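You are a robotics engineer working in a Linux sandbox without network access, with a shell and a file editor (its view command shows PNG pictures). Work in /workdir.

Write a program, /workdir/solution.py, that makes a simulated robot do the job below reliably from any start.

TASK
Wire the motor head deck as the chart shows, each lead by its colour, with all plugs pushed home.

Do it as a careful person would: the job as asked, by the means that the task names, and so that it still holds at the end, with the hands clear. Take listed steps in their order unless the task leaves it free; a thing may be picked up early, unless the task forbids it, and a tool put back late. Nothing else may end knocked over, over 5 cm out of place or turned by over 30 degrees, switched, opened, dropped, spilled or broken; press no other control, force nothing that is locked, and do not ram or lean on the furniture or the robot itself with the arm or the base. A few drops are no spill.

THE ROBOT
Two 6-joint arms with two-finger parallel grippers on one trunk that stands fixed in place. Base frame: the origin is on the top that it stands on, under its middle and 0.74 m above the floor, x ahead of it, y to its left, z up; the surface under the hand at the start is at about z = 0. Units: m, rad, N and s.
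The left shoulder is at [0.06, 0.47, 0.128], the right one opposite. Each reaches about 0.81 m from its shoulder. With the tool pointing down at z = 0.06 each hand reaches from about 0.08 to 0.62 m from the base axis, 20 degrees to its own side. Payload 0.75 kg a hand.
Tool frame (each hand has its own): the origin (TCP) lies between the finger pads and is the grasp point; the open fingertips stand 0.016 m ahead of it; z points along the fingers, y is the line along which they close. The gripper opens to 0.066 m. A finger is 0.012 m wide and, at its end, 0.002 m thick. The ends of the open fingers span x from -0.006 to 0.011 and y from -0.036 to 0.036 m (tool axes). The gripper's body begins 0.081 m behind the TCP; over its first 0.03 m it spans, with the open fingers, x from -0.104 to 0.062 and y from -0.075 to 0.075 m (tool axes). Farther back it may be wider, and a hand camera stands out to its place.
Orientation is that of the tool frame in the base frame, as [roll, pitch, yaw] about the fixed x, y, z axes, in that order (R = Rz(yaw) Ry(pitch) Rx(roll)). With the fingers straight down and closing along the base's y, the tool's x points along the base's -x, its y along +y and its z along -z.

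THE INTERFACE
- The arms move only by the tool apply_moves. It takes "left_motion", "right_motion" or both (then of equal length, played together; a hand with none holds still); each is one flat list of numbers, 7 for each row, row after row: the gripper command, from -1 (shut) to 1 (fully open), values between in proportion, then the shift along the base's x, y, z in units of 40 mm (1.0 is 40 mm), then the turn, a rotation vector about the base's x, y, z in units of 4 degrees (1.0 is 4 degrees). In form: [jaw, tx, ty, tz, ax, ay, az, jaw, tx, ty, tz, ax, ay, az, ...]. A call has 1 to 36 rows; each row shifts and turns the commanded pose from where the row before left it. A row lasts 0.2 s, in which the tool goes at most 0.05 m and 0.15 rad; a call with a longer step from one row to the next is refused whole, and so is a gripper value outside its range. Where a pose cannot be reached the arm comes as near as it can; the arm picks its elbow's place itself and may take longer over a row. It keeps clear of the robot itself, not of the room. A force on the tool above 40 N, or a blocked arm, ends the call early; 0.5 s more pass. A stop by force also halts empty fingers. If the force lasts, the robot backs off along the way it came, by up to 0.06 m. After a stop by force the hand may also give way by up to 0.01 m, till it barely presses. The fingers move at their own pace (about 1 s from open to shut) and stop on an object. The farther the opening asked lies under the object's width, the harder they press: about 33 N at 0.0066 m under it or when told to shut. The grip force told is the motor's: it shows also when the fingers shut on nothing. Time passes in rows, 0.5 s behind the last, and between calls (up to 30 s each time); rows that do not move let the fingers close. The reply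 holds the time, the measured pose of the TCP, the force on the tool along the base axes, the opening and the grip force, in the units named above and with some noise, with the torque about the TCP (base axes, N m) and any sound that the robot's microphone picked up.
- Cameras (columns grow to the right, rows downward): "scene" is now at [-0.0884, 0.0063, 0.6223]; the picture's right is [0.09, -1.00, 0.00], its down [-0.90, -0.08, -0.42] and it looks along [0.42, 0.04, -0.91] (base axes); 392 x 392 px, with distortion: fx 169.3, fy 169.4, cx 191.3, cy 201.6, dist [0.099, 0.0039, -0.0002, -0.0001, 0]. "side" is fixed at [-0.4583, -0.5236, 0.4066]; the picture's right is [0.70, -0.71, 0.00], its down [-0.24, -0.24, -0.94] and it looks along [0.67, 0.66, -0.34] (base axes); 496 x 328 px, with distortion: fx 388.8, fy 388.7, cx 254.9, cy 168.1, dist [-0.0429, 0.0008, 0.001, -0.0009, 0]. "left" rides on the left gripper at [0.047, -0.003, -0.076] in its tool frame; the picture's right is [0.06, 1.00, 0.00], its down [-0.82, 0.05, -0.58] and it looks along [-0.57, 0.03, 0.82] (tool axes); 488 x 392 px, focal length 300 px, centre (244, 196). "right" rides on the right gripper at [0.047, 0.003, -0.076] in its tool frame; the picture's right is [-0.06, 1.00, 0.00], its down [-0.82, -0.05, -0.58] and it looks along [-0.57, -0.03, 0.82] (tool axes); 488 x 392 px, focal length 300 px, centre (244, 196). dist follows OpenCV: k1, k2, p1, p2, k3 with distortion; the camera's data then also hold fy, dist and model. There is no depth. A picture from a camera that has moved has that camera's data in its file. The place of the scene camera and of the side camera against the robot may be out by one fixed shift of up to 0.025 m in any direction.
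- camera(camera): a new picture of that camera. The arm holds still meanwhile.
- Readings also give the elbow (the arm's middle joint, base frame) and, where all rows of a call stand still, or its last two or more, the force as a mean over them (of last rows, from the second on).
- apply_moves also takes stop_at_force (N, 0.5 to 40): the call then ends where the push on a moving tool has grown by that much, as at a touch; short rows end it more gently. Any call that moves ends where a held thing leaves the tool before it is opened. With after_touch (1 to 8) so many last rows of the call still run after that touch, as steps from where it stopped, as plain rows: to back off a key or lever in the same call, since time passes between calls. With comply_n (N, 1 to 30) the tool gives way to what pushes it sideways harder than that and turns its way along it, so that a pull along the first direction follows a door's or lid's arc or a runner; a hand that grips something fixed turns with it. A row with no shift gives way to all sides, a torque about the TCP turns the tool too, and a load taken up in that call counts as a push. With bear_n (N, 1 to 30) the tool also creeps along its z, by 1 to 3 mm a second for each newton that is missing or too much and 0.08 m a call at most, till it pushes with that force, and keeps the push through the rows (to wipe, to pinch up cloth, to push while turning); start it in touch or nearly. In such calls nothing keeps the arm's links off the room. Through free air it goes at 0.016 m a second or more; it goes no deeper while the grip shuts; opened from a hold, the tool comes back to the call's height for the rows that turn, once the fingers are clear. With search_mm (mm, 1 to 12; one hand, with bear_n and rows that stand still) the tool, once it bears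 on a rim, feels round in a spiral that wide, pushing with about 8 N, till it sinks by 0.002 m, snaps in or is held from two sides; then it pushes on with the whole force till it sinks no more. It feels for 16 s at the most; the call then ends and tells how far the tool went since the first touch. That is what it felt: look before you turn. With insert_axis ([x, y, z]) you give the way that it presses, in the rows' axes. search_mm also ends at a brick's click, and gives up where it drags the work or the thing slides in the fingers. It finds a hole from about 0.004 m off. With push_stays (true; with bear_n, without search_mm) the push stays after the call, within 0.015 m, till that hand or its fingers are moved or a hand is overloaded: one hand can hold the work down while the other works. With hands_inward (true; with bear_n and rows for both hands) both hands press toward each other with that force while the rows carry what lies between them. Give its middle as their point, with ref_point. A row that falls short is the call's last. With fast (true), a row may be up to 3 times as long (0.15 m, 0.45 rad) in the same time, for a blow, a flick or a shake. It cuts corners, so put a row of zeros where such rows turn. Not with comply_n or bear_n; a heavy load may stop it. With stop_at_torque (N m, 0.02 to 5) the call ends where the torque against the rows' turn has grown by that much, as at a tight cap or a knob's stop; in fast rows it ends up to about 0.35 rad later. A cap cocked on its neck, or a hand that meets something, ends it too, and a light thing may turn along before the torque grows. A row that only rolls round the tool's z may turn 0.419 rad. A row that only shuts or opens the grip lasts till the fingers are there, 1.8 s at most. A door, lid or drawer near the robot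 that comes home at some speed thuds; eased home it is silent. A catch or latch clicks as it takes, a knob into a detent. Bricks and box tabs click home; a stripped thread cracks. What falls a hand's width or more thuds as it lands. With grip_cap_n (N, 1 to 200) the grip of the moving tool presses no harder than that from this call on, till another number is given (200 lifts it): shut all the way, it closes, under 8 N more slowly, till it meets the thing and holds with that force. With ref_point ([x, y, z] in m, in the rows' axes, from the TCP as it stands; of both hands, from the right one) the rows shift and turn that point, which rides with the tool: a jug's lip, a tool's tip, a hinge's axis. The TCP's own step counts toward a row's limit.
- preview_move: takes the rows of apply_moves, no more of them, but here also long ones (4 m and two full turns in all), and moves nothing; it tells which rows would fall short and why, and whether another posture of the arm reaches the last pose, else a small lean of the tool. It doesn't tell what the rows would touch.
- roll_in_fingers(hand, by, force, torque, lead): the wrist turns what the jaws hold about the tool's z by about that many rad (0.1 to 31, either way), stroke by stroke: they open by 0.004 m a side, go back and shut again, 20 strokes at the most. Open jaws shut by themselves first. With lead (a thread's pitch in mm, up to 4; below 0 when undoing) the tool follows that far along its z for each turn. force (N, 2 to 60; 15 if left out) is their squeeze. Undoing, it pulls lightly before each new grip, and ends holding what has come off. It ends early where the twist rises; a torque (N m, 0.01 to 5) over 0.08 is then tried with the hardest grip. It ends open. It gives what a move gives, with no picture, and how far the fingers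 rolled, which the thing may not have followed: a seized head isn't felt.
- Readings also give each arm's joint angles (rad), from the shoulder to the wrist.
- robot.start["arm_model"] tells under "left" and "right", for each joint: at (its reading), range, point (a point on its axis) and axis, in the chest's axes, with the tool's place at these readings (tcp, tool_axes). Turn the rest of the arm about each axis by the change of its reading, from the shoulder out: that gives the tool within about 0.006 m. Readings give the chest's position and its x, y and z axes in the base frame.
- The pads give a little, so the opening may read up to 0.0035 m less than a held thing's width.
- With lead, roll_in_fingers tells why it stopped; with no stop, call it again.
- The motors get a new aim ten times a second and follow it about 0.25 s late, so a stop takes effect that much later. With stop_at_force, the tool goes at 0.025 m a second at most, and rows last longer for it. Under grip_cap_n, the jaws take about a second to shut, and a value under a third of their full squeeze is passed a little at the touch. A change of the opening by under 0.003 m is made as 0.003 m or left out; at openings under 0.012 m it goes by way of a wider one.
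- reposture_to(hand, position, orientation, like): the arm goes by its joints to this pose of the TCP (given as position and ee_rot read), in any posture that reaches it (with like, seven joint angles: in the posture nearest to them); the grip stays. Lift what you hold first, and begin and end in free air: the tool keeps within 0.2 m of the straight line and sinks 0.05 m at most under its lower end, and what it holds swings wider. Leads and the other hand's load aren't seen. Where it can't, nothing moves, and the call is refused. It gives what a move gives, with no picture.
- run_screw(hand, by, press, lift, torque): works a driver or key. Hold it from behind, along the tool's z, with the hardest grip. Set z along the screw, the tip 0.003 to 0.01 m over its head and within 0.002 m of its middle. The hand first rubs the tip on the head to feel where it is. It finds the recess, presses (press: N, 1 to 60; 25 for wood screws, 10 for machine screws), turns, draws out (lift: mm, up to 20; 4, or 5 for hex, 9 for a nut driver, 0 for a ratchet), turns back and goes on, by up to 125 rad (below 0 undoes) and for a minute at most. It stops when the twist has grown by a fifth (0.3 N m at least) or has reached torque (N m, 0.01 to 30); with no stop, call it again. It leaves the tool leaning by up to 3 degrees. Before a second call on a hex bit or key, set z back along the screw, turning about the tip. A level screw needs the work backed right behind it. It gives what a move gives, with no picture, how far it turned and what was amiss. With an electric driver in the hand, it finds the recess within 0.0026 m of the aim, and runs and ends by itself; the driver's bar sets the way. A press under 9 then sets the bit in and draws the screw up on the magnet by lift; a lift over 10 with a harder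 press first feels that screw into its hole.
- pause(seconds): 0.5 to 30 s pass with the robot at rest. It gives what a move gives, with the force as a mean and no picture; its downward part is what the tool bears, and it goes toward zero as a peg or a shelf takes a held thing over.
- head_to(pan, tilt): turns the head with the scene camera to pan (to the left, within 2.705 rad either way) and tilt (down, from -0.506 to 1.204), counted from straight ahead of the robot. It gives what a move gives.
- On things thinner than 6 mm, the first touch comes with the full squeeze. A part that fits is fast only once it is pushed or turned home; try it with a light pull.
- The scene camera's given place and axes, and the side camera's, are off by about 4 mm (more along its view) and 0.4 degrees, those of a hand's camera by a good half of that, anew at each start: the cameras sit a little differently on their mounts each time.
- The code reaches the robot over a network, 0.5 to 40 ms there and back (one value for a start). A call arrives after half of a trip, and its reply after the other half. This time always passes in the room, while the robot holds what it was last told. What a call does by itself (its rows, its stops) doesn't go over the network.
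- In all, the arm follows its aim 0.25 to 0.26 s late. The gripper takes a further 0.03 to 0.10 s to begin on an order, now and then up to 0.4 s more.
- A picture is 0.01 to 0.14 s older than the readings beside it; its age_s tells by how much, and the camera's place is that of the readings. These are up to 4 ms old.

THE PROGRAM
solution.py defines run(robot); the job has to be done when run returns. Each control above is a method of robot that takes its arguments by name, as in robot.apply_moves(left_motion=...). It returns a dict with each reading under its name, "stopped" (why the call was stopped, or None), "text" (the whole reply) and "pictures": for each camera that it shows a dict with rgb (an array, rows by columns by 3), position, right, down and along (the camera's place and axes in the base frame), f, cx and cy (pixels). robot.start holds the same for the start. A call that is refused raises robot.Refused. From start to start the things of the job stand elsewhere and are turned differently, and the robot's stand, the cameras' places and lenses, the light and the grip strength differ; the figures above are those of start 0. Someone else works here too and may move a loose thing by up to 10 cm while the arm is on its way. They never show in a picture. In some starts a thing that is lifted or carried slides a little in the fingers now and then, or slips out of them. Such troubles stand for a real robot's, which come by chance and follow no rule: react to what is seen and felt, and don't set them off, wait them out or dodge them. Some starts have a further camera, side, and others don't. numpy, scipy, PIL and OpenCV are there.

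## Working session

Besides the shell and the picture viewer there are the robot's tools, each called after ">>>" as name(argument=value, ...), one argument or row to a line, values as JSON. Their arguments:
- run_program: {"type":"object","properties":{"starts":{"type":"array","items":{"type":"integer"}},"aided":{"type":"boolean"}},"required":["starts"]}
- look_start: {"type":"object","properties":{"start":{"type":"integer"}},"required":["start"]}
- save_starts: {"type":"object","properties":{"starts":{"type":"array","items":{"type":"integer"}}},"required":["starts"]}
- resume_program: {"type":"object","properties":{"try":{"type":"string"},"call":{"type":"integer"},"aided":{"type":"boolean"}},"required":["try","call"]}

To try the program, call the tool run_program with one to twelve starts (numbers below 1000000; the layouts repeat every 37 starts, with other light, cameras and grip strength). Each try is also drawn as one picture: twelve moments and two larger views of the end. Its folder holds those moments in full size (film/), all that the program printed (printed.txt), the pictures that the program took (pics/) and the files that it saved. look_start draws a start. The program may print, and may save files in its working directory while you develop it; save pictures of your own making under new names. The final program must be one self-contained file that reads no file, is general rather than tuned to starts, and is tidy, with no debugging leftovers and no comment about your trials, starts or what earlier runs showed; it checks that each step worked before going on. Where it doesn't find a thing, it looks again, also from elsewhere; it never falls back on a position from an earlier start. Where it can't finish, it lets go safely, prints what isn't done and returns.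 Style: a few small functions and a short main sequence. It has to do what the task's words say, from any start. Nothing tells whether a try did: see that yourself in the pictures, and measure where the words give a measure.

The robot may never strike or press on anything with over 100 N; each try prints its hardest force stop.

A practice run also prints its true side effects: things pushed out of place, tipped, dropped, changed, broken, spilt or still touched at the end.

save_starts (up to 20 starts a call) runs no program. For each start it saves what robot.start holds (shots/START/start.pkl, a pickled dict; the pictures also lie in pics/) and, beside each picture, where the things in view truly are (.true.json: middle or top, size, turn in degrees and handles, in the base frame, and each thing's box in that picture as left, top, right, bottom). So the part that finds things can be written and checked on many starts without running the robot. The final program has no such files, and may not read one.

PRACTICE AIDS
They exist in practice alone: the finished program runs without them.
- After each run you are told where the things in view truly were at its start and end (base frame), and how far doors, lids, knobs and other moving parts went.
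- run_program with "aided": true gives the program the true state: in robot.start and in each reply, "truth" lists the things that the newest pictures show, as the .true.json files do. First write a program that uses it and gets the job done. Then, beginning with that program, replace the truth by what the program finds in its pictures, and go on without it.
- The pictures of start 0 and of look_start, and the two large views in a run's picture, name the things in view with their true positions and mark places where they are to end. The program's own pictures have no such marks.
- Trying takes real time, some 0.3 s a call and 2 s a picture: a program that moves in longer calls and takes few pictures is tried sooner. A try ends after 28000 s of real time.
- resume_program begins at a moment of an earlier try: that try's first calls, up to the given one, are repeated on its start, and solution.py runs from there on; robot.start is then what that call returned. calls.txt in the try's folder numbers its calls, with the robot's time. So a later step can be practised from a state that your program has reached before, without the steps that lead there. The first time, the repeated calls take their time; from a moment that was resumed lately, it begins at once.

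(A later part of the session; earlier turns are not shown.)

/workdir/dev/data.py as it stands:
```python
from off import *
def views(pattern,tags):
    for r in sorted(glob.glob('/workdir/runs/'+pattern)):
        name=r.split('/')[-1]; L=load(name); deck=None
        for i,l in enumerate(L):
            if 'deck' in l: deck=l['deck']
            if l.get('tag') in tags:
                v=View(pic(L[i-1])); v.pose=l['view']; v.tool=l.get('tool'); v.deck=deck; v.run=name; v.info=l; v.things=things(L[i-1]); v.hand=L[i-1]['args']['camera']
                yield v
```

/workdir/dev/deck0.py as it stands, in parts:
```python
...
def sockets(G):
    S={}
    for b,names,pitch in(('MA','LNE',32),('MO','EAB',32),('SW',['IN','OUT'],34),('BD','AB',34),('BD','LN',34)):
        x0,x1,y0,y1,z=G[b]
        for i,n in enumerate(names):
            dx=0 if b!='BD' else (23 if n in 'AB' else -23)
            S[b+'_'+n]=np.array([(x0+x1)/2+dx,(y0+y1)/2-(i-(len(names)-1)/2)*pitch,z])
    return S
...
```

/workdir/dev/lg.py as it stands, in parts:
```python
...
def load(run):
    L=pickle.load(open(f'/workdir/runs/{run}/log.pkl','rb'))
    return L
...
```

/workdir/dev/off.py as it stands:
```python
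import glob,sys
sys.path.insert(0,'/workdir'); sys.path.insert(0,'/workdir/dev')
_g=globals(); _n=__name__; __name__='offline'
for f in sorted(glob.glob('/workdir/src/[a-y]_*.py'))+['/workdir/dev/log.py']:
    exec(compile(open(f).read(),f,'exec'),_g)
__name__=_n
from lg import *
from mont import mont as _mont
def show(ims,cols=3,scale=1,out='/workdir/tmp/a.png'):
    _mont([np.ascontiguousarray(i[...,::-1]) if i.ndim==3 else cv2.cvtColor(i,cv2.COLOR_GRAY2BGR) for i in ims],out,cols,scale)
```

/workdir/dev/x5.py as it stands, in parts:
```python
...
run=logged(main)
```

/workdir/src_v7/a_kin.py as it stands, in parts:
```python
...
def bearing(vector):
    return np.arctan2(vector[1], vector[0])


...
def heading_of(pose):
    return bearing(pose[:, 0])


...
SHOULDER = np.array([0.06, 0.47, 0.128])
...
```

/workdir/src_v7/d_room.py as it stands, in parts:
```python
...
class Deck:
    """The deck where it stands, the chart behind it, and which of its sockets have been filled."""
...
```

```bash
cd /workdir/dev && cat > t93.py <<'EOF'
# over/low/entered/home crops of resumed tries
from data import *
ims=[]
for r in sys.argv[1:]:
    for v in views(r,['over','low','entered','home']):
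        im=(255*(v.rgb/255.)**0.7).astype('u1')[0:200,164:324]
        im=cv2.resize(im,None,fx=1.8,fy=1.8,interpolation=cv2.INTER_CUBIC)
        cv2.putText(im,'%s %s'%(v.run.replace('start',''),v.info['tag']),(2,im.shape[0]-6),0,0.6,(255,0,255),2); ims.append(im)
show(ims,6,1)
EOF
python3 t93.py 039_start1 040_start50 041_start55 042_start6; cat ../runs/0{39,40,41,42}_*/notes.txt | cut -c1-220
```

```text
 218.7 #10 probe NO  [-0.68 -0.44 -1.02] [-0.81 -0.12 -1.16] [ 4.28 -2.12 13.8 ] (array([239., 116.,  67.]), 2.0, 1)
 223.1 #16 probe YES [ 0.03 -0.52 -0.98] [ 0.23 -0.08 -4.22] [-3.47 -0.44  6.6 ] [ 0.21 -0.38 -7.42] [-1.5 -0.9  8. ] (array([238., 116.,  61.]), 2.0, 2)
 227.9 #19 after scrape [ 0.56 -0.14  1.47]
 233.8 #28 probe YES [ 0.54  0.68 -0.76] [ 0.87 -0.35 -2.98] [-4.8   0.64  4.9 ] [ 0.57 -0.22 -4.84] [-3.96 -0.08  8.1 ] [ 0.71  0.11 -7.63] [-3.26 -0.51  6.9 ] (array([238., 117.,  61.]), 2.0, 1)
 234.7 #30 push [-0. -0. -8.] [ 0.3   0.21 -9.93] [-3.1  6.5 21.9]
 235.5 #31 push [ -1.55   3.25 -15.  ] [  0.04   0.04 -10.44] [ 1.2 -0.9 22.6]
 236.2 #32    !  [('heard', 'snap')]
 236.2 #32 push [ -0.95   2.8  -22.  ] [ -0.14   1.24 -14.69] [ 2.3 -1.1 25.5]
 237.0 #33 push [  0.2    2.25 -29.  ] [ -0.32   1.04 -14.65] [ 1.2 -0.9 28.7]
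 402.4 #10 probe NO  [ 1.09  0.22 -0.05] [ 1.07  0.17 -0.05] [ 2.14  1.1  16.  ] (array([ 257., -106.,   64.]), -68.0, 3)
 406.8 #16 probe YES [-0.07 -0.7  -0.81] [-0.38 -0.76 -3.5 ] [-3.62 -2.99  4.2 ] [-0.51 -0.53 -5.91] [-3.98 -3.07  6.  ] (array([ 259., -105.,   58.]), -68.0, 2)
 411.3 #19 after scrape [-1.48 -0.02  2.01]
 416.4 #27 probe YES [-1.36 -0.18 -0.67] [-0.62 -0.65 -3.66] [-0.6  -1.27  4.5 ] [-0.16 -0.32 -7.3 ] [-0.2  -2.18  6.4 ] (array([ 258., -105.,   57.]), -69.0, 1)
 417.2 #29 push [-0. -0. -8.] [-1.27  0.29 -9.4 ] [-6.  -3.4 18.8]
 417.9 #30 push [ -3.   -1.7 -15. ] [ -1.67   0.32 -12.73] [-1.5 -0.4 21.1]
 418.6 #31    !  [('heard', 'snap')]
 418.6 #31 push [ -3.75  -1.9  -22.  ] [ -2.72  -0.74 -15.97] [-0.4  2.7 24.4]
 419.4 #32 push [ -3.95  -0.55 -29.  ] [ -3.32  -0.82 -17.36] [ 3.5  6.3 23.7]
 368.7 #11 probe YES [-0.45 -1.09  0.61] [-1.12 -0.4  -4.56] [-2.42  3.41  6.1 ] [-1.04 -0.34 -7.38] [ 2.35 -0.72  9.9 ] (array([189., -34.,  61.]), -91.0, 4)
 373.4 #14 after scrape [-0.7  -0.75  6.99]
 378.6 #22 probe YES [0.59 0.44 0.41] [ 0.11 -0.39 -3.83] [-2.41  0.08  6.8 ] [ 0.61 -0.68 -6.76] [-2.57  1.07  7.4 ] (array([188., -33.,  60.]), -91.0, 1)
 379.4 #24 push [-0. -0. -8.] [ -0.57   0.9  -10.69] [ 0.   1.8 16.6]
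 380.1 #25 push [  0.    0.9 -15. ] [ -0.16   0.95 -12.73] [-0.2 -0.3 21.1]
 380.9 #26    !  [('heard', 'snap')]
 380.9 #26 push [ -0.1    0.75 -22.  ] [ -1.62   2.03 -19.47] [ 1.2 -3.1 23.8]
 381.6 #27 push [  0.5  -0.8 -29. ] [ -1.18   2.28 -19.57] [-0.1 -3.6 25.6]
 642.0 #12 probe NO  [-0.61  2.08  1.33] [ 0.23  2.78 -0.01] [ 3.61 -1.22  4.7 ] [0.24 2.75 0.05] [ 3.11 -1.18  7.1 ] [ 0.38  2.92 -0.18] [ 2.55 -1.35  8.2 ] (array([236.,  16.,  68.]), -48.0, 1)
 645.6 #17 probe YES [-0.08 -0.07 -1.6 ] [-0.08  0.22 -7.2 ] [-4.96  2.71  4.  ] (array([238.,  17.,  61.]), -48.0, 1)
 650.3 #20 after scrape [0.97 1.42 2.89]
 654.7 #27 probe YES [ 0.6   0.69 -1.28] [-0.41  0.37 -6.32] [-5.79  1.03  4.  ] (array([238.,  17.,  62.]), -48.0, 1)
 655.4 #29    !  [('heard', 'snap')]
 655.4 #29 push [-0. -0. -8.] [  1.08  -0.94 -13.95] [ 0.1  0.2 15.4]
 656.1 #30 push [  0.05   0.1  -15.  ] [  1.05  -1.   -13.88] [ 0.5  1.1 19.9]
 656.9 #31 push [  0.3    0.65 -22.  ] [  0.83  -1.19 -13.97] [ 0.  -1.7 26.5]
```

View /workdir/tmp/a.png

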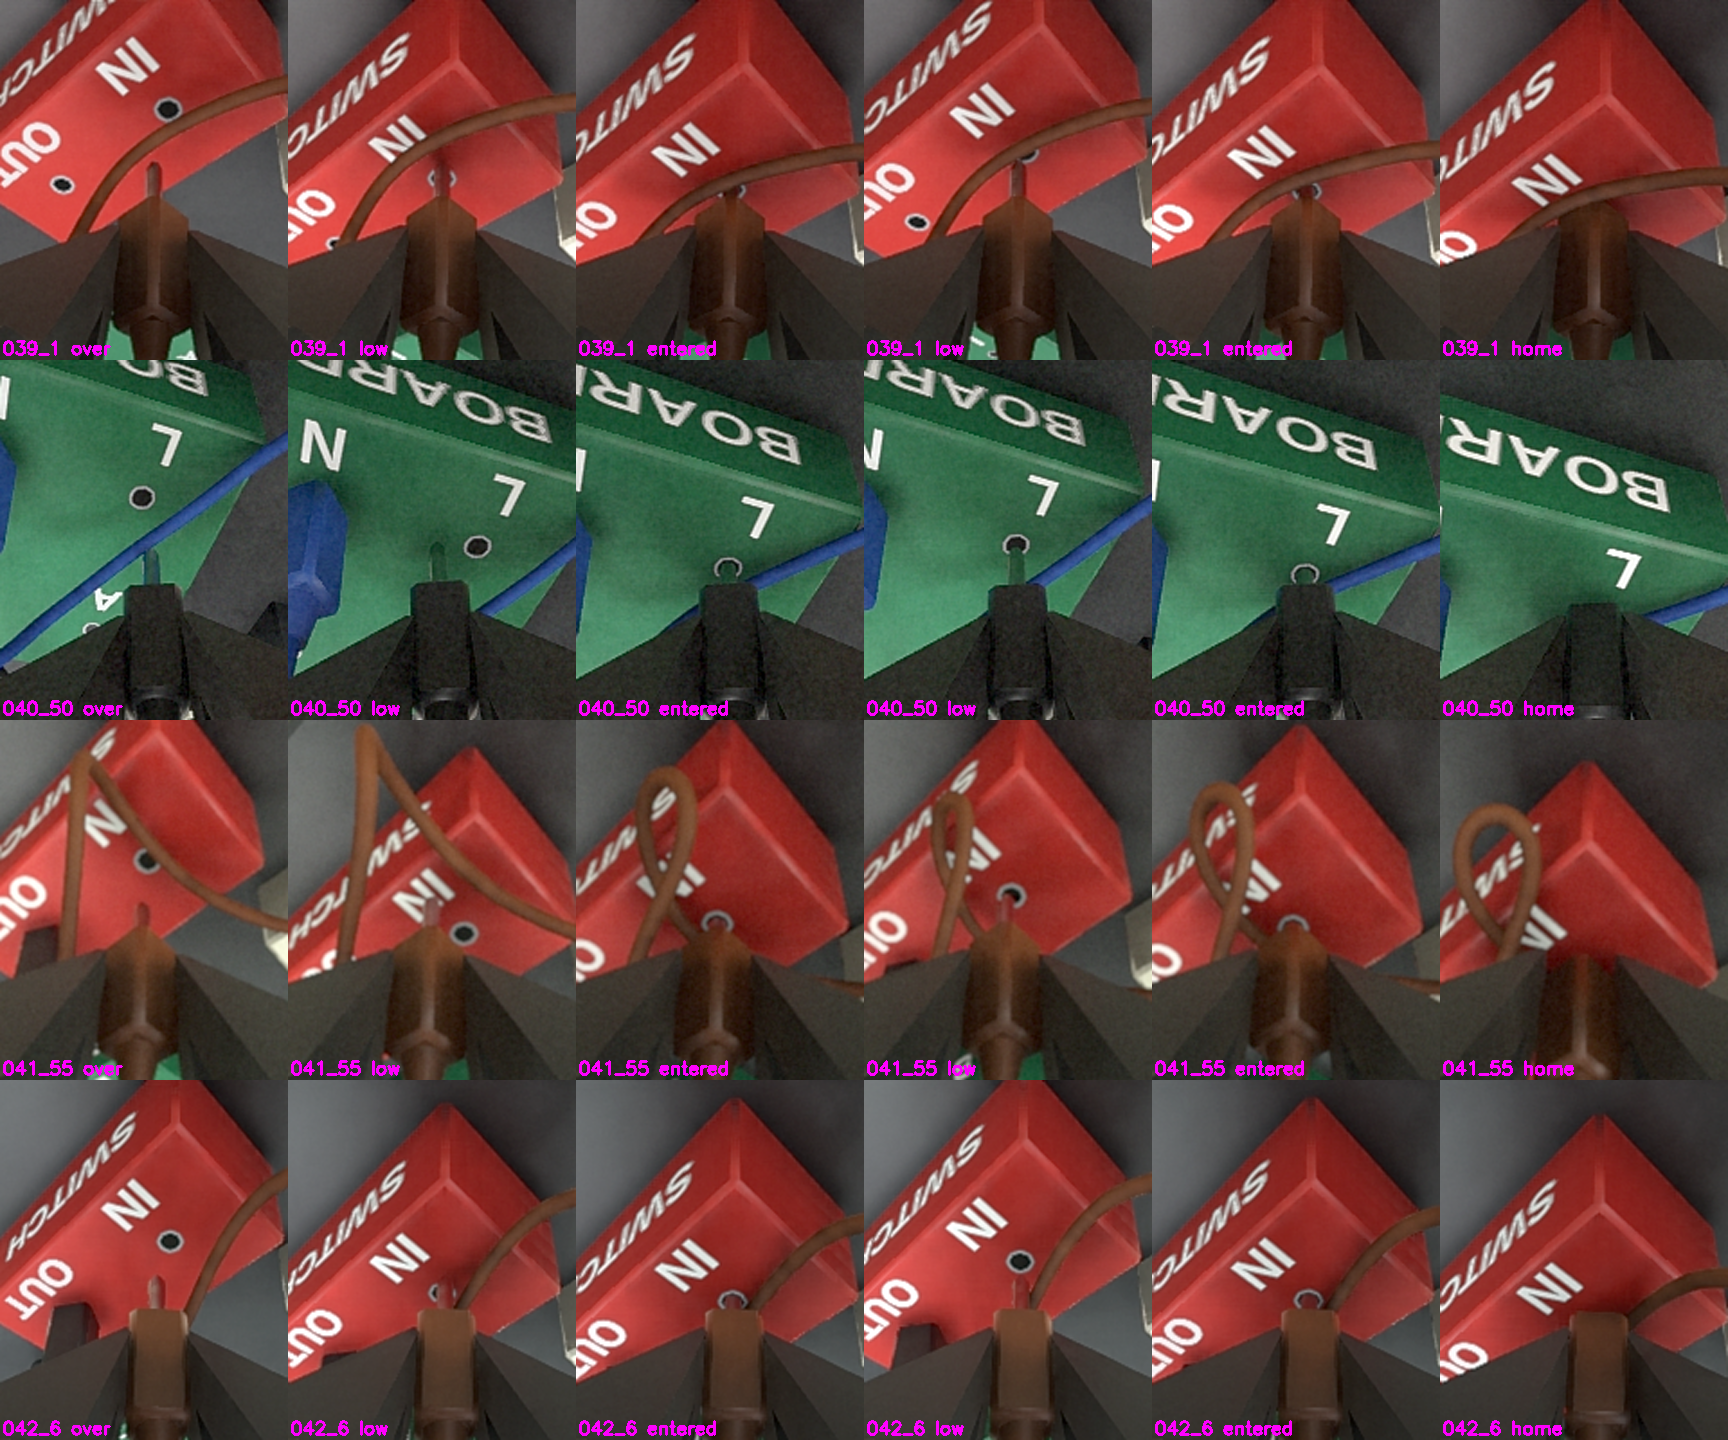

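```bash
cd /workdir/dev && cat lg.py | head -30; cat > t94.py <<'EOF'
# anchor angle, aside and order of sockets actually used, per run
from data import *
import collections
T=collections.defaultdict(list)
for r in sorted(sum((glob.glob('/workdir/runs/'+p) for p in sys.argv[1].split(',')),[])):
    name=r.split('/')[-1]; filled={}
    L=load(name); D=[l for l in L if 'deck' in l]
    if not D: continue
    deck=Deck(D[0]['deck'])
    for i,l in enumerate(L):
        if l.get('tag')=='home': filled[l['socket']]=l['colour']
        if l.get('tag')=='over':
            s,col=l['socket'],l['colour']; place=deck.sockets[s]; side=1 if L[i-1]['args']['camera']=='left' else -1
            other=[k for k,c in filled.items() if c==col and k!=s]
            h=heading_of(l['tool']); w=lambda a:int(round(np.degrees(a+np.pi)%360-180))
            T[s,bool(other)].append((w(bearing(deck.sockets[other[0]]-place)-h) if other else None,w(h-bearing(SHOULDER*[1,side,1]-place)),w(h)))
for k in sorted(T):
    print(k,len(T[k])); 
    if k[1]: print('   anchor',sorted(x[0] for x in T[k]))
    print('   aside ',sorted(x[1] for x in T[k]))
EOF
python3 t94.py '030_*,037_*,038_*'
```

```text
import pickle,cv2,numpy as np
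np.set_printoptions(precision=2,suppress=True,linewidth=200)
def load(run):
    L=pickle.load(open(f'/workdir/runs/{run}/log.pkl','rb'))
    return L
def pic(l):
    c,p=next(iter(l['reply']['pictures'].items())); p=dict(p); p['rgb']=cv2.imdecode(p['rgb'],1); return p
def things(l):
    t=l['reply'].get('truth') or []
    return t['things'] if isinstance(t,dict) else t
('BOARD A', False) 29
   aside  [-50, -50, -50, -50, -40, -40, -40, -40, -40, -40, -40, -40, -40, -40, -40, -40, -40, -40, -40, -40, -40, -40, -40, -40, -40, -39, -39, -30, 40]
('BOARD B', False) 31
   aside  [-80, -70, -50, -50, -50, -50, -40, -40, -40, -40, -40, -40, -40, -40, -40, -40, -40, -40, -40, -40, -39, -39, -39, -30, -30, -30, -30, -30, -30, -30, -20]
('BOARD L', False) 32
   aside  [-60, -60, -40, -40, -40, -40, -40, -30, -30, -20, -20, -20, -20, -20, -20, 40, 40, 50, 60, 60, 60, 70, 70, 70, 70, 70, 80, 80, 80, 80, 81, 81]
('BOARD N', True) 29
   anchor [-78, -74, -74, -74, -73, -71, -71, -71, -71, -70, -70, -70, -66, -65, -60, -60, -60, -60, -59, -51, -50, -50, -46, -44, -44, -35, -21, -14, 6]
   aside  [-20, 0, 0, 20, 30, 30, 30, 30, 30, 40, 40, 40, 40, 40, 40, 50, 50, 50, 50, 50, 50, 50, 50, 50, 60, 60, 60, 60, 60]
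('MAINS E', True) 28
   anchor [-132, -131, -131, -131, -128, -128, -128, -127, -127, -126, -126, -126, -126, -125, -125, -125, -125, -125, -123, -123, -123, -122, -118, -108, -85, -84, -83, -67]
   aside  [0, 0, 0, 0, 40, 40, 40, 40, 40, 40, 40, 40, 40, 40, 40, 40, 40, 40, 40, 40, 50, 50, 50, 50, 50, 50, 50, 50]
('MAINS L', False) 28
   aside  [-70, -60, -50, -50, 0, 10, 10, 20, 20, 30, 30, 40, 50, 50, 50, 50, 50, 60, 60, 60, 60, 60, 60, 60, 70, 70, 70, 70]
('MAINS N', False) 29
   aside  [-80, -70, 40, 50, 50, 50, 50, 60, 60, 60, 60, 60, 60, 60, 60, 70, 70, 70, 70, 70, 70, 70, 70, 70, 70, 70, 70, 79, 80]
('MOTOR A', True) 32
   anchor [-71, 28, 38, 39, 39, 42, 46, 48, 48, 49, 49, 53, 62, 62, 63, 72, 72, 73, 73, 74, 74, 79, 80, 81, 81, 81, 81, 81, 82, 82, 82, 84]
   aside  [-70, -70, -70, -60, -60, -60, -60, -60, -60, -60, -60, -60, -60, -50, -50, -50, -50, -40, -40, -40, -40, -30, -30, -30, -30, -30, -20, -20, -20, -20, -10, 90]
('MOTOR B', True) 28
   anchor [40, 40, 50, 60, 60, 61, 63, 63, 64, 65, 68, 70, 72, 73, 73, 74, 74, 74, 74, 74, 74, 74, 74, 75, 75, 75, 76, 81]
   aside  [-61, -60, -60, -60, -50, -50, -50, -50, -50, -50, -50, -50, -50, -50, -50, -50, -50, -50, -50, -50, -50, -40, -40, -40, -40, -30, -20, -20]
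('MOTOR E', False) 29
   aside  [20, 20, 30, 30, 30, 30, 30, 40, 40, 40, 40, 40, 40, 40, 40, 40, 40, 40, 40, 40, 49, 50, 50, 50, 50, 50, 50, 50, 70]
('SWITCH IN', True) 29
   anchor [-82, -81, -80, -80, -79, -79, -79, -79, -79, -77, -76, -76, -76, -76, -76, -76, -76, -75, -75, -74, -74, -65, -64, -63, -62, -58, -57, 52, 52]
   aside  [-90, -90, 0, 0, 10, 10, 10, 20, 20, 20, 20, 20, 20, 20, 20, 20, 20, 20, 20, 20, 29, 30, 30, 30, 30, 30, 30, 30, 30]
('SWITCH OUT', True) 36
   anchor [43, 45, 72, 79, 79, 79, 80, 80, 80, 80, 81, 82, 82, 82, 83, 83, 83, 83, 84, 86, 88, 88, 90, 91, 92, 93, 93, 93, 93, 93, 94, 94, 96, 99, 123, 163]
   aside  [-80, -40, -30, -20, -20, -10, -10, -10, -10, -10, -10, -10, -10, -10, -10, -10, -10, -10, -10, -1, 0, 0, 0, 0, 0, 0, 0, 0, 0, 0, 0, 0, 0, 1, 20, 40]
```

```bash
cd /workdir && awk '{n=substr($2,2)+0; if(n>=470&&n<=625) print}' runs/038_start55/notes.txt | grep -v -e survey -e lane | cut -c1-170 | head -70
```

```text
 654.1 #473 ===== blue BOARD N misses 0
 657.4 #477 blue hover 0.95 [-0.31  0.39] 129 crowd 0.0
 661.9 #483 down [1.74 1.84 0.84] lean 22
 663.2 #484 width 9.9
 674.4 #489 swing 121 [-0.1   0.3  -1.79] [ 0.6 -1.4 -1.3]
 677.8 #494 held 5.5 slant 23 slid [-3.84  0.77  0.85] true slant 22 dz -0.3
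 686.1 #497 TROUBLE the plug does not sit in the fingers as needed
 689.4 #499 ===== blue BOARD N misses 1
 694.9 #503 blue hover 0.92 [-0.11  1.53] 81 crowd 0.0
 698.7 #508 down [-0.47  0.33 -0.27] lean 22
 700.1 #509 width 11.799999999999999
 710.3 #514 swing 121 [ 0.8   1.21 -3.12] [-0.5 -0.3 -0.8]
 713.6 #519 held 5.6 slant 23 slid [-0.46  0.72  1.43] true slant 21 dz -1.3
 721.9 #522 TROUBLE the plug does not sit in the fingers as needed
 725.2 #524 ===== blue BOARD N misses 2
 730.6 #528 blue hover 0.95 [-1.22  1.36] 77 crowd 0.0
 733.6 #532 down [ 1.86 -2.17  2.05] lean 22
 734.9 #533 width 9.9
 747.0 #540    ! stopped in row 8 (left hand): the held thing left the tool; the commanded pose is now the measured one []
 747.0 #540 swing 121 [1.96 0.96 1.08] [-1.3  1.7  0.1]
 751.1 #544 TROUBLE the plug slipped out of the fingers
 758.1 #546 ===== blue BOARD N misses 3
 767.6 #553 unplug [0.99 0.72 1.81] 9.9
 772.4 #559    !  [('heard', 'pop')]
 772.4 #559 pulled (array([249.,  23.,  85.]), -86.0, 0)
 782.5 #564 held 5.4 slant 31 slid [ 2.15  0.63 -0.16] true slant 30 dz 0.3
 782.5 #564 route 70
 807.1 #571 over MAINS N 0.95 [0.  0.2] (array([246.,  22.,  78.]), -87.0, 1)
 818.2 #578 probe YES [ 0.    0.19 -0.6 ] [-0.79 -0.16 -4.48] [-0.23  1.91  7.1 ] [-0.65 -0.17 -8.1 ] [1.42 0.55 9.7 ] (array([248.,  22.,  56.]), -87.0, 1)
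 818.9 #579 push [-0. -0. -8.] [ 0.97  0.44 -9.71] [-3.5  3.2 18.1]
 819.7 #580    !  [('heard', 'snap')]
 819.7 #580 push [ -1.75   1.6  -15.  ] [  0.94   0.45 -14.49] [-0.9 -4.2 23. ]
 820.4 #581 push [ -2.2  -0.5 -22. ] [  0.98   0.55 -14.48] [ 1.5 -2.7 23.4]
 821.1 #583 HOME (array([248.,  22.,  50.]), -87.0, 1)
 827.7 #588 ===== blue BOARD N misses 0
 833.6 #592 blue hover 0.95 [-0.88  2.3 ] 69 crowd 0.0
 836.7 #596 down [-0.19 -0.5   1.29] lean 30
 838.0 #597 width 9.9
 849.0 #604 swing 121 [2.89 0.02 1.55] [ 0.3 -2.3 -0.6]
 852.4 #609 held 5.3 slant 21 slid [-0.46  0.67 -0.99] true slant 19 dz -2.1
 860.6 #612 TROUBLE the plug does not sit in the fingers as needed
 863.9 #614 ===== blue BOARD N misses 1
 869.3 #618 blue hover 0.94 [-1.19  1.35] 75 crowd 0.0
 872.3 #622 down [ 0.45 -0.04  1.5 ] lean 22
 873.6 #623 width 9.9
```

```bash
cd /workdir && grep -B14 FAILED runs/038_start1/notes.txt | cut -c1-190 | head -60; echo; awk '{n=substr($2,2)+0; if(n>=505&&n<=540) print}' runs/038_start48/notes.txt | cut -c1-190
```

```text
 487.9 #354 held 5.0 slant 57 slid [-2.11  0.64  3.23] true slant 62 dz 1.9
 489.2 #356 held 4.9 slant 41 slid [-2.62  0.55  2.89] true slant 62 dz 0.7
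 489.2 #356 route -10
 489.2 #356 beyond []
 508.2 #361 over MOTOR A 0.97 [ 1.2 -2. ] (array([370., 158.,  88.]), -127.0, 22)
 520.8 #370 probe NO  [ 0.42 -3.11  0.05] [ 1.44 -5.81 -2.08] [-1.35  0.5   5.9 ] [ 1.36 -5.87 -2.07] [1.38 1.5  6.8 ] [ 1.05 -6.12 -2.09] [2.92 3.12 5.  ] [ 1.06 -6.26 -1.97] [6.31 2.38 8.9
 525.7 #376 probe NO  [0.92 1.18 1.35] [ 2.36  1.63 -2.36] [0.82 0.23 4.7 ] [ 1.98  1.83 -1.84] [-0.75  0.69  8.2 ] (array([369., 154.,  76.]), -127.0, 24)
 530.6 #382 probe NO  [0.17 1.18 1.06] [ 1.1   1.2  -2.01] [-5.31 -2.39  7.3 ] [ 1.02  1.18 -2.  ] [-7.48 -2.98  9.3 ] (array([370., 156.,  76.]), -126.0, 24)
 536.1 #389 probe NO  [-2.09 -0.96  7.52] [ 0.38 -0.8  -2.66] [6.78 1.23 3.1 ] [-0.   -0.76 -2.16] [6.25 1.96 6.  ] [-0.   -0.94 -2.3 ] [7.23 2.31 8.2 ] (array([368., 156.,  76.]), -127.0, 2
 542.1 #397 probe NO  [0.04 1.81 5.95] [ 1.91  3.58 -2.09] [ 1.55 -0.6   1.7 ] [ 1.8   3.94 -2.84] [2.8  0.06 5.9 ] [ 1.6   3.69 -2.23] [ 2.92 -0.1   6.4 ] [ 1.6   4.01 -2.43] [ 7.31  1.   1
 546.8 #403 probe NO  [0.48 0.5  0.83] [ 2.22  0.01 -2.22] [-1.61  0.68  7.3 ] [ 2.26 -0.05 -2.4 ] [-6.06 -1.2   9.  ] (array([367., 155.,  76.]), -126.0, 25)
 551.4 #409 probe NO  [-1.46  2.24 -0.13] [-1.25  3.43 -2.25] [ 3.77  0.77 10.4 ] [-1.31  3.54 -2.24] [ 6.37  0.94 13.6 ] (array([374., 158.,  76.]), -126.0, 25)
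 556.2 #415 probe NO  [ 0.4  -0.58 -0.55] [ 0.71 -0.48 -2.57] [ 0.53  0.63 12.5 ] [ 0.4  -0.57 -2.4 ] [ 2.11  0.67 13.4 ] (array([366., 154.,  76.]), -126.0, 24)
 560.9 #421 probe NO  [ 0.23  0.87 -1.15] [-0.43  2.08 -2.42] [ 5.22 -0.03 10.3 ] [-0.5   2.16 -2.48] [ 7.63  0.74 11.5 ] (array([371., 155.,  76.]), -127.0, 25)
 560.9 #422 FAILED (array([371., 155.,  76.]), -127.0, 25)
--
 613.1 #464 beyond []
 631.4 #469 over MOTOR A 0.97 [ 1.4 -1.6] (array([370., 161.,  90.]), -56.0, 8)
 643.6 #477 probe NO  [-0.49  0.51  0.16] [-0.41  0.42 -2.2 ] [-5.25 -3.34 11.  ] [-0.18  0.94 -3.58] [-4.64 -3.51 13.  ] [-0.36  0.51 -3.58] [-2.92 -2.74 14.2 ] (array([372., 157.,  72.]), 
 647.3 #482 probe NO  [-1.53 -1.89  3.21] [-1.64 -2.13  3.18] [ 9.75  5.02 13.6 ] (array([373., 160.,  78.]), -56.0, 5)
 652.7 #489 probe NO  [-0.03 -1.12  5.11] [ 0.32 -2.52  2.97] [2.14 2.66 5.4 ] [ 0.31 -2.44  2.96] [4.84 3.98 7.  ] [ 0.32 -2.85  3.16] [1.31 2.49 8.8 ] (array([372., 160.,  78.]), -56.0, 5)
 656.4 #494 probe NO  [-1.09 -0.86  2.55] [-0.65 -0.74  2.01] [0.78 0.44 8.8 ] (array([371., 158.,  77.]), -55.0, 5)
 661.2 #500 probe NO  [-0.81 -0.31  3.64] [-0.86 -0.76  2.43] [ 0.05 -0.64 11.6 ] [-1.43 -0.9   4.03] [ 0.14 -1.05 12.4 ] (array([374., 158.,  78.]), -56.0, 5)
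 665.7 #506 probe NO  [-0.01 -1.03  5.63] [-0.01 -0.5   2.88] [ 4.56  2.12 12.2 ] [-0.08 -0.58  3.  ] [ 1.83 -0.14 12.1 ] (array([372., 159.,  78.]), -56.0, 5)
 669.5 #511 probe NO  [-1.24 -2.28  3.1 ] [-1.43 -2.75  3.  ] [ 6.58  2.45 12.6 ] (array([374., 162.,  78.]), -55.0, 5)
 673.4 #516 probe NO  [ 0.64 -2.96  2.96] [ 0.71 -3.26  2.74] [ 2.22  1.52 11.5 ] (array([368., 158.,  78.]), -56.0, 5)
 678.6 #523 probe YES [ 0.76 -0.14  1.18] [ 0.96  0.06 -1.53] [-2.69 -1.32  9.3 ] [ 1.36  0.32 -4.04] [-0.08 -0.3   9.2 ] [ 1.35  0.06 -4.03] [-0.25 -0.55 12.4 ] (array([372., 157.,  71.]), 
 679.4 #524 push [-0. -0. -8.] [ 0.44 -2.41 -4.01] [-4.7 -7.3 16.9]
 680.1 #525 push [ -2.35  -3.65 -15.  ] [ 0.24 -2.2  -4.49] [ -5.8 -11.2  24.9]
 680.8 #526 push [ -5.25  -9.25 -22.  ] [ 0.15 -2.06 -5.08] [-0.6 -0.6 37. ]
 681.8 #528 FAILED (array([371., 157.,  71.]), -56.0, 5)
--
 872.7 #662 lane [79. 86. 93.] [ 19.87 227.13]
 872.7 #662 ===== green MOTOR E misses 0
 872.7 #662 survey green [(0.87, [-40.0, 408.0], 141, 0.03)]
 875.7 #666 green hover 0.95 [0.78 0.24] 144 crowd 0.0
 878.8 #670 down [-0.59 -0.72  0.73] lean 30
 880.2 #671 width 9.9
 890.4 #676 swing 79 [-4.76  1.24 -0.81] [ 4.3  2.4 -0.7]
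 893.8 #681 held 5.7 slant 36 slid [-0.78  0.68  0.2 ] true slant 37 dz 0.0
 893.8 #681 route 30
 913.7 #688 over MOTOR E 0.96 [ 0.4 -0.2] (array([368., 186.,  92.]), -102.0, 3)
 924.7 #695 probe YES [-0.36  0.03  0.25] [-1.29 -0.09 -2.6 ] [-4.98  3.9   4.  ] [-1.71 -0.19 -6.15] [-3.94  2.49  6.6 ] (array([371., 187.,  71.]), -102.0, 4)
 925.5 #696 push [-0. -0. -8.] [ 2.47 -0.72 -7.83] [-15.1   8.1  27.8]
 926.2 #697 push [ -7.55   4.05 -15.  ] [ 2.38 -0.4  -8.08] [-1.2  0.8 31. ]
 927.0 #698 push [ -8.15   4.45 -21.  ] [ 2.04 -0.7  -8.6 ] [-5.   2.1 35.2]
 927.9 #700 FAILED (array([371., 187.,  69.]), -102.0, 4)

 724.5 #511 probe NO  [ 0.13 -1.22  2.88] [ 0.02  0.73 -0.51] [-2.71  0.94  8.2 ] [-0.73  0.73 -0.64] [-5.73 -3.23  6.  ] [-0.87  0.6  -0.97] [-1.54 -0.88  9.3 ] (array([371., 157.,  77.]), 
 729.2 #517 probe NO  [ 0.43 -0.47  3.86] [ 0.64 -0.63  0.15] [ 0.37 -0.91  5.8 ] [ 0.37 -0.67 -0.11] [ 2.12 -0.1   8.  ] (array([369., 157.,  78.]), -1.0, 6)
 734.6 #524 probe YES [-0.97  0.66  3.78] [-0.36  1.15 -2.3 ] [-0.03  1.27  2.5 ] [-0.57  1.11 -4.  ] [3.47 3.18 7.  ] [-0.23  0.98 -4.4 ] [ 9.4   3.72 10.3 ] (array([372., 158.,  74.]), -3.
 735.3 #525 push [-0. -0. -8.] [ 5.21 -1.78 -4.76] [-2.2 -6.1 15.2]
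 736.1 #526 push [ -1.1   -3.05 -15.  ] [ 5.27 -1.74 -5.63] [-2.6 -5.5 22.2]
 736.8 #527 push [ -2.4  -5.8 -22. ] [ 5.21 -1.74 -5.88] [ 1.2 -0.4 31.1]
 737.9 #528    ! stopped in row 1 (right hand): the force on the tool passed its limit at 40 N (the readings are from after the []
 738.7 #530 FAILED (array([370., 156.,  66.]), -2.0, 1)
 743.0 #535    ! stopped in row 1 (right hand): the arm was blocked; the commanded pose is now the measured one []
 751.2 #540 held 5.5 slant 46 slid [-3.64  0.59  1.18] true slant 44 dz 1.0
 751.2 #540 route -20
 751.2 #540 beyond []
```

```bash
cd /workdir/dev && cat > t95.py <<'EOF'
# 'over' crops for a socket when a given other colour is already wired; args: patterns, SOCKET:colour ...
from data import *
items=[]
want=[a.replace('_',' ').split(':') for a in sys.argv[2:]]
for r in sorted(sum((glob.glob('/workdir/runs/'+p) for p in sys.argv[1].split(',')),[])):
    name=r.split('/')[-1]; filled={}; seen=set()
    for v in views(name,['over','home']):
        s,col=v.info['socket'],v.info['colour']
        if v.info['tag']=='home': filled[s]=col; continue
        for k,(ws,wc) in enumerate(want):
            if s==ws and wc in filled.values() and s not in seen:
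                seen.add(s)
                im=(255*(v.rgb/255.)**0.7).astype('u1')[0:170,164:324].copy()
                cv2.putText(im,'%s %s'%(name[1:].replace('start',''),s),(2,164),0,0.5,(255,0,255),2); items.append((k,im))
show([im for _,im in sorted(items,key=lambda t:t[0])][:110],11,1)
EOF
python3 t95.py '027_*,029_*,030_*,037_*,038_*' BOARD_L:blue BOARD_N:black MAINS_E:blue MAINS_N:green
```

```text
(no output)
```

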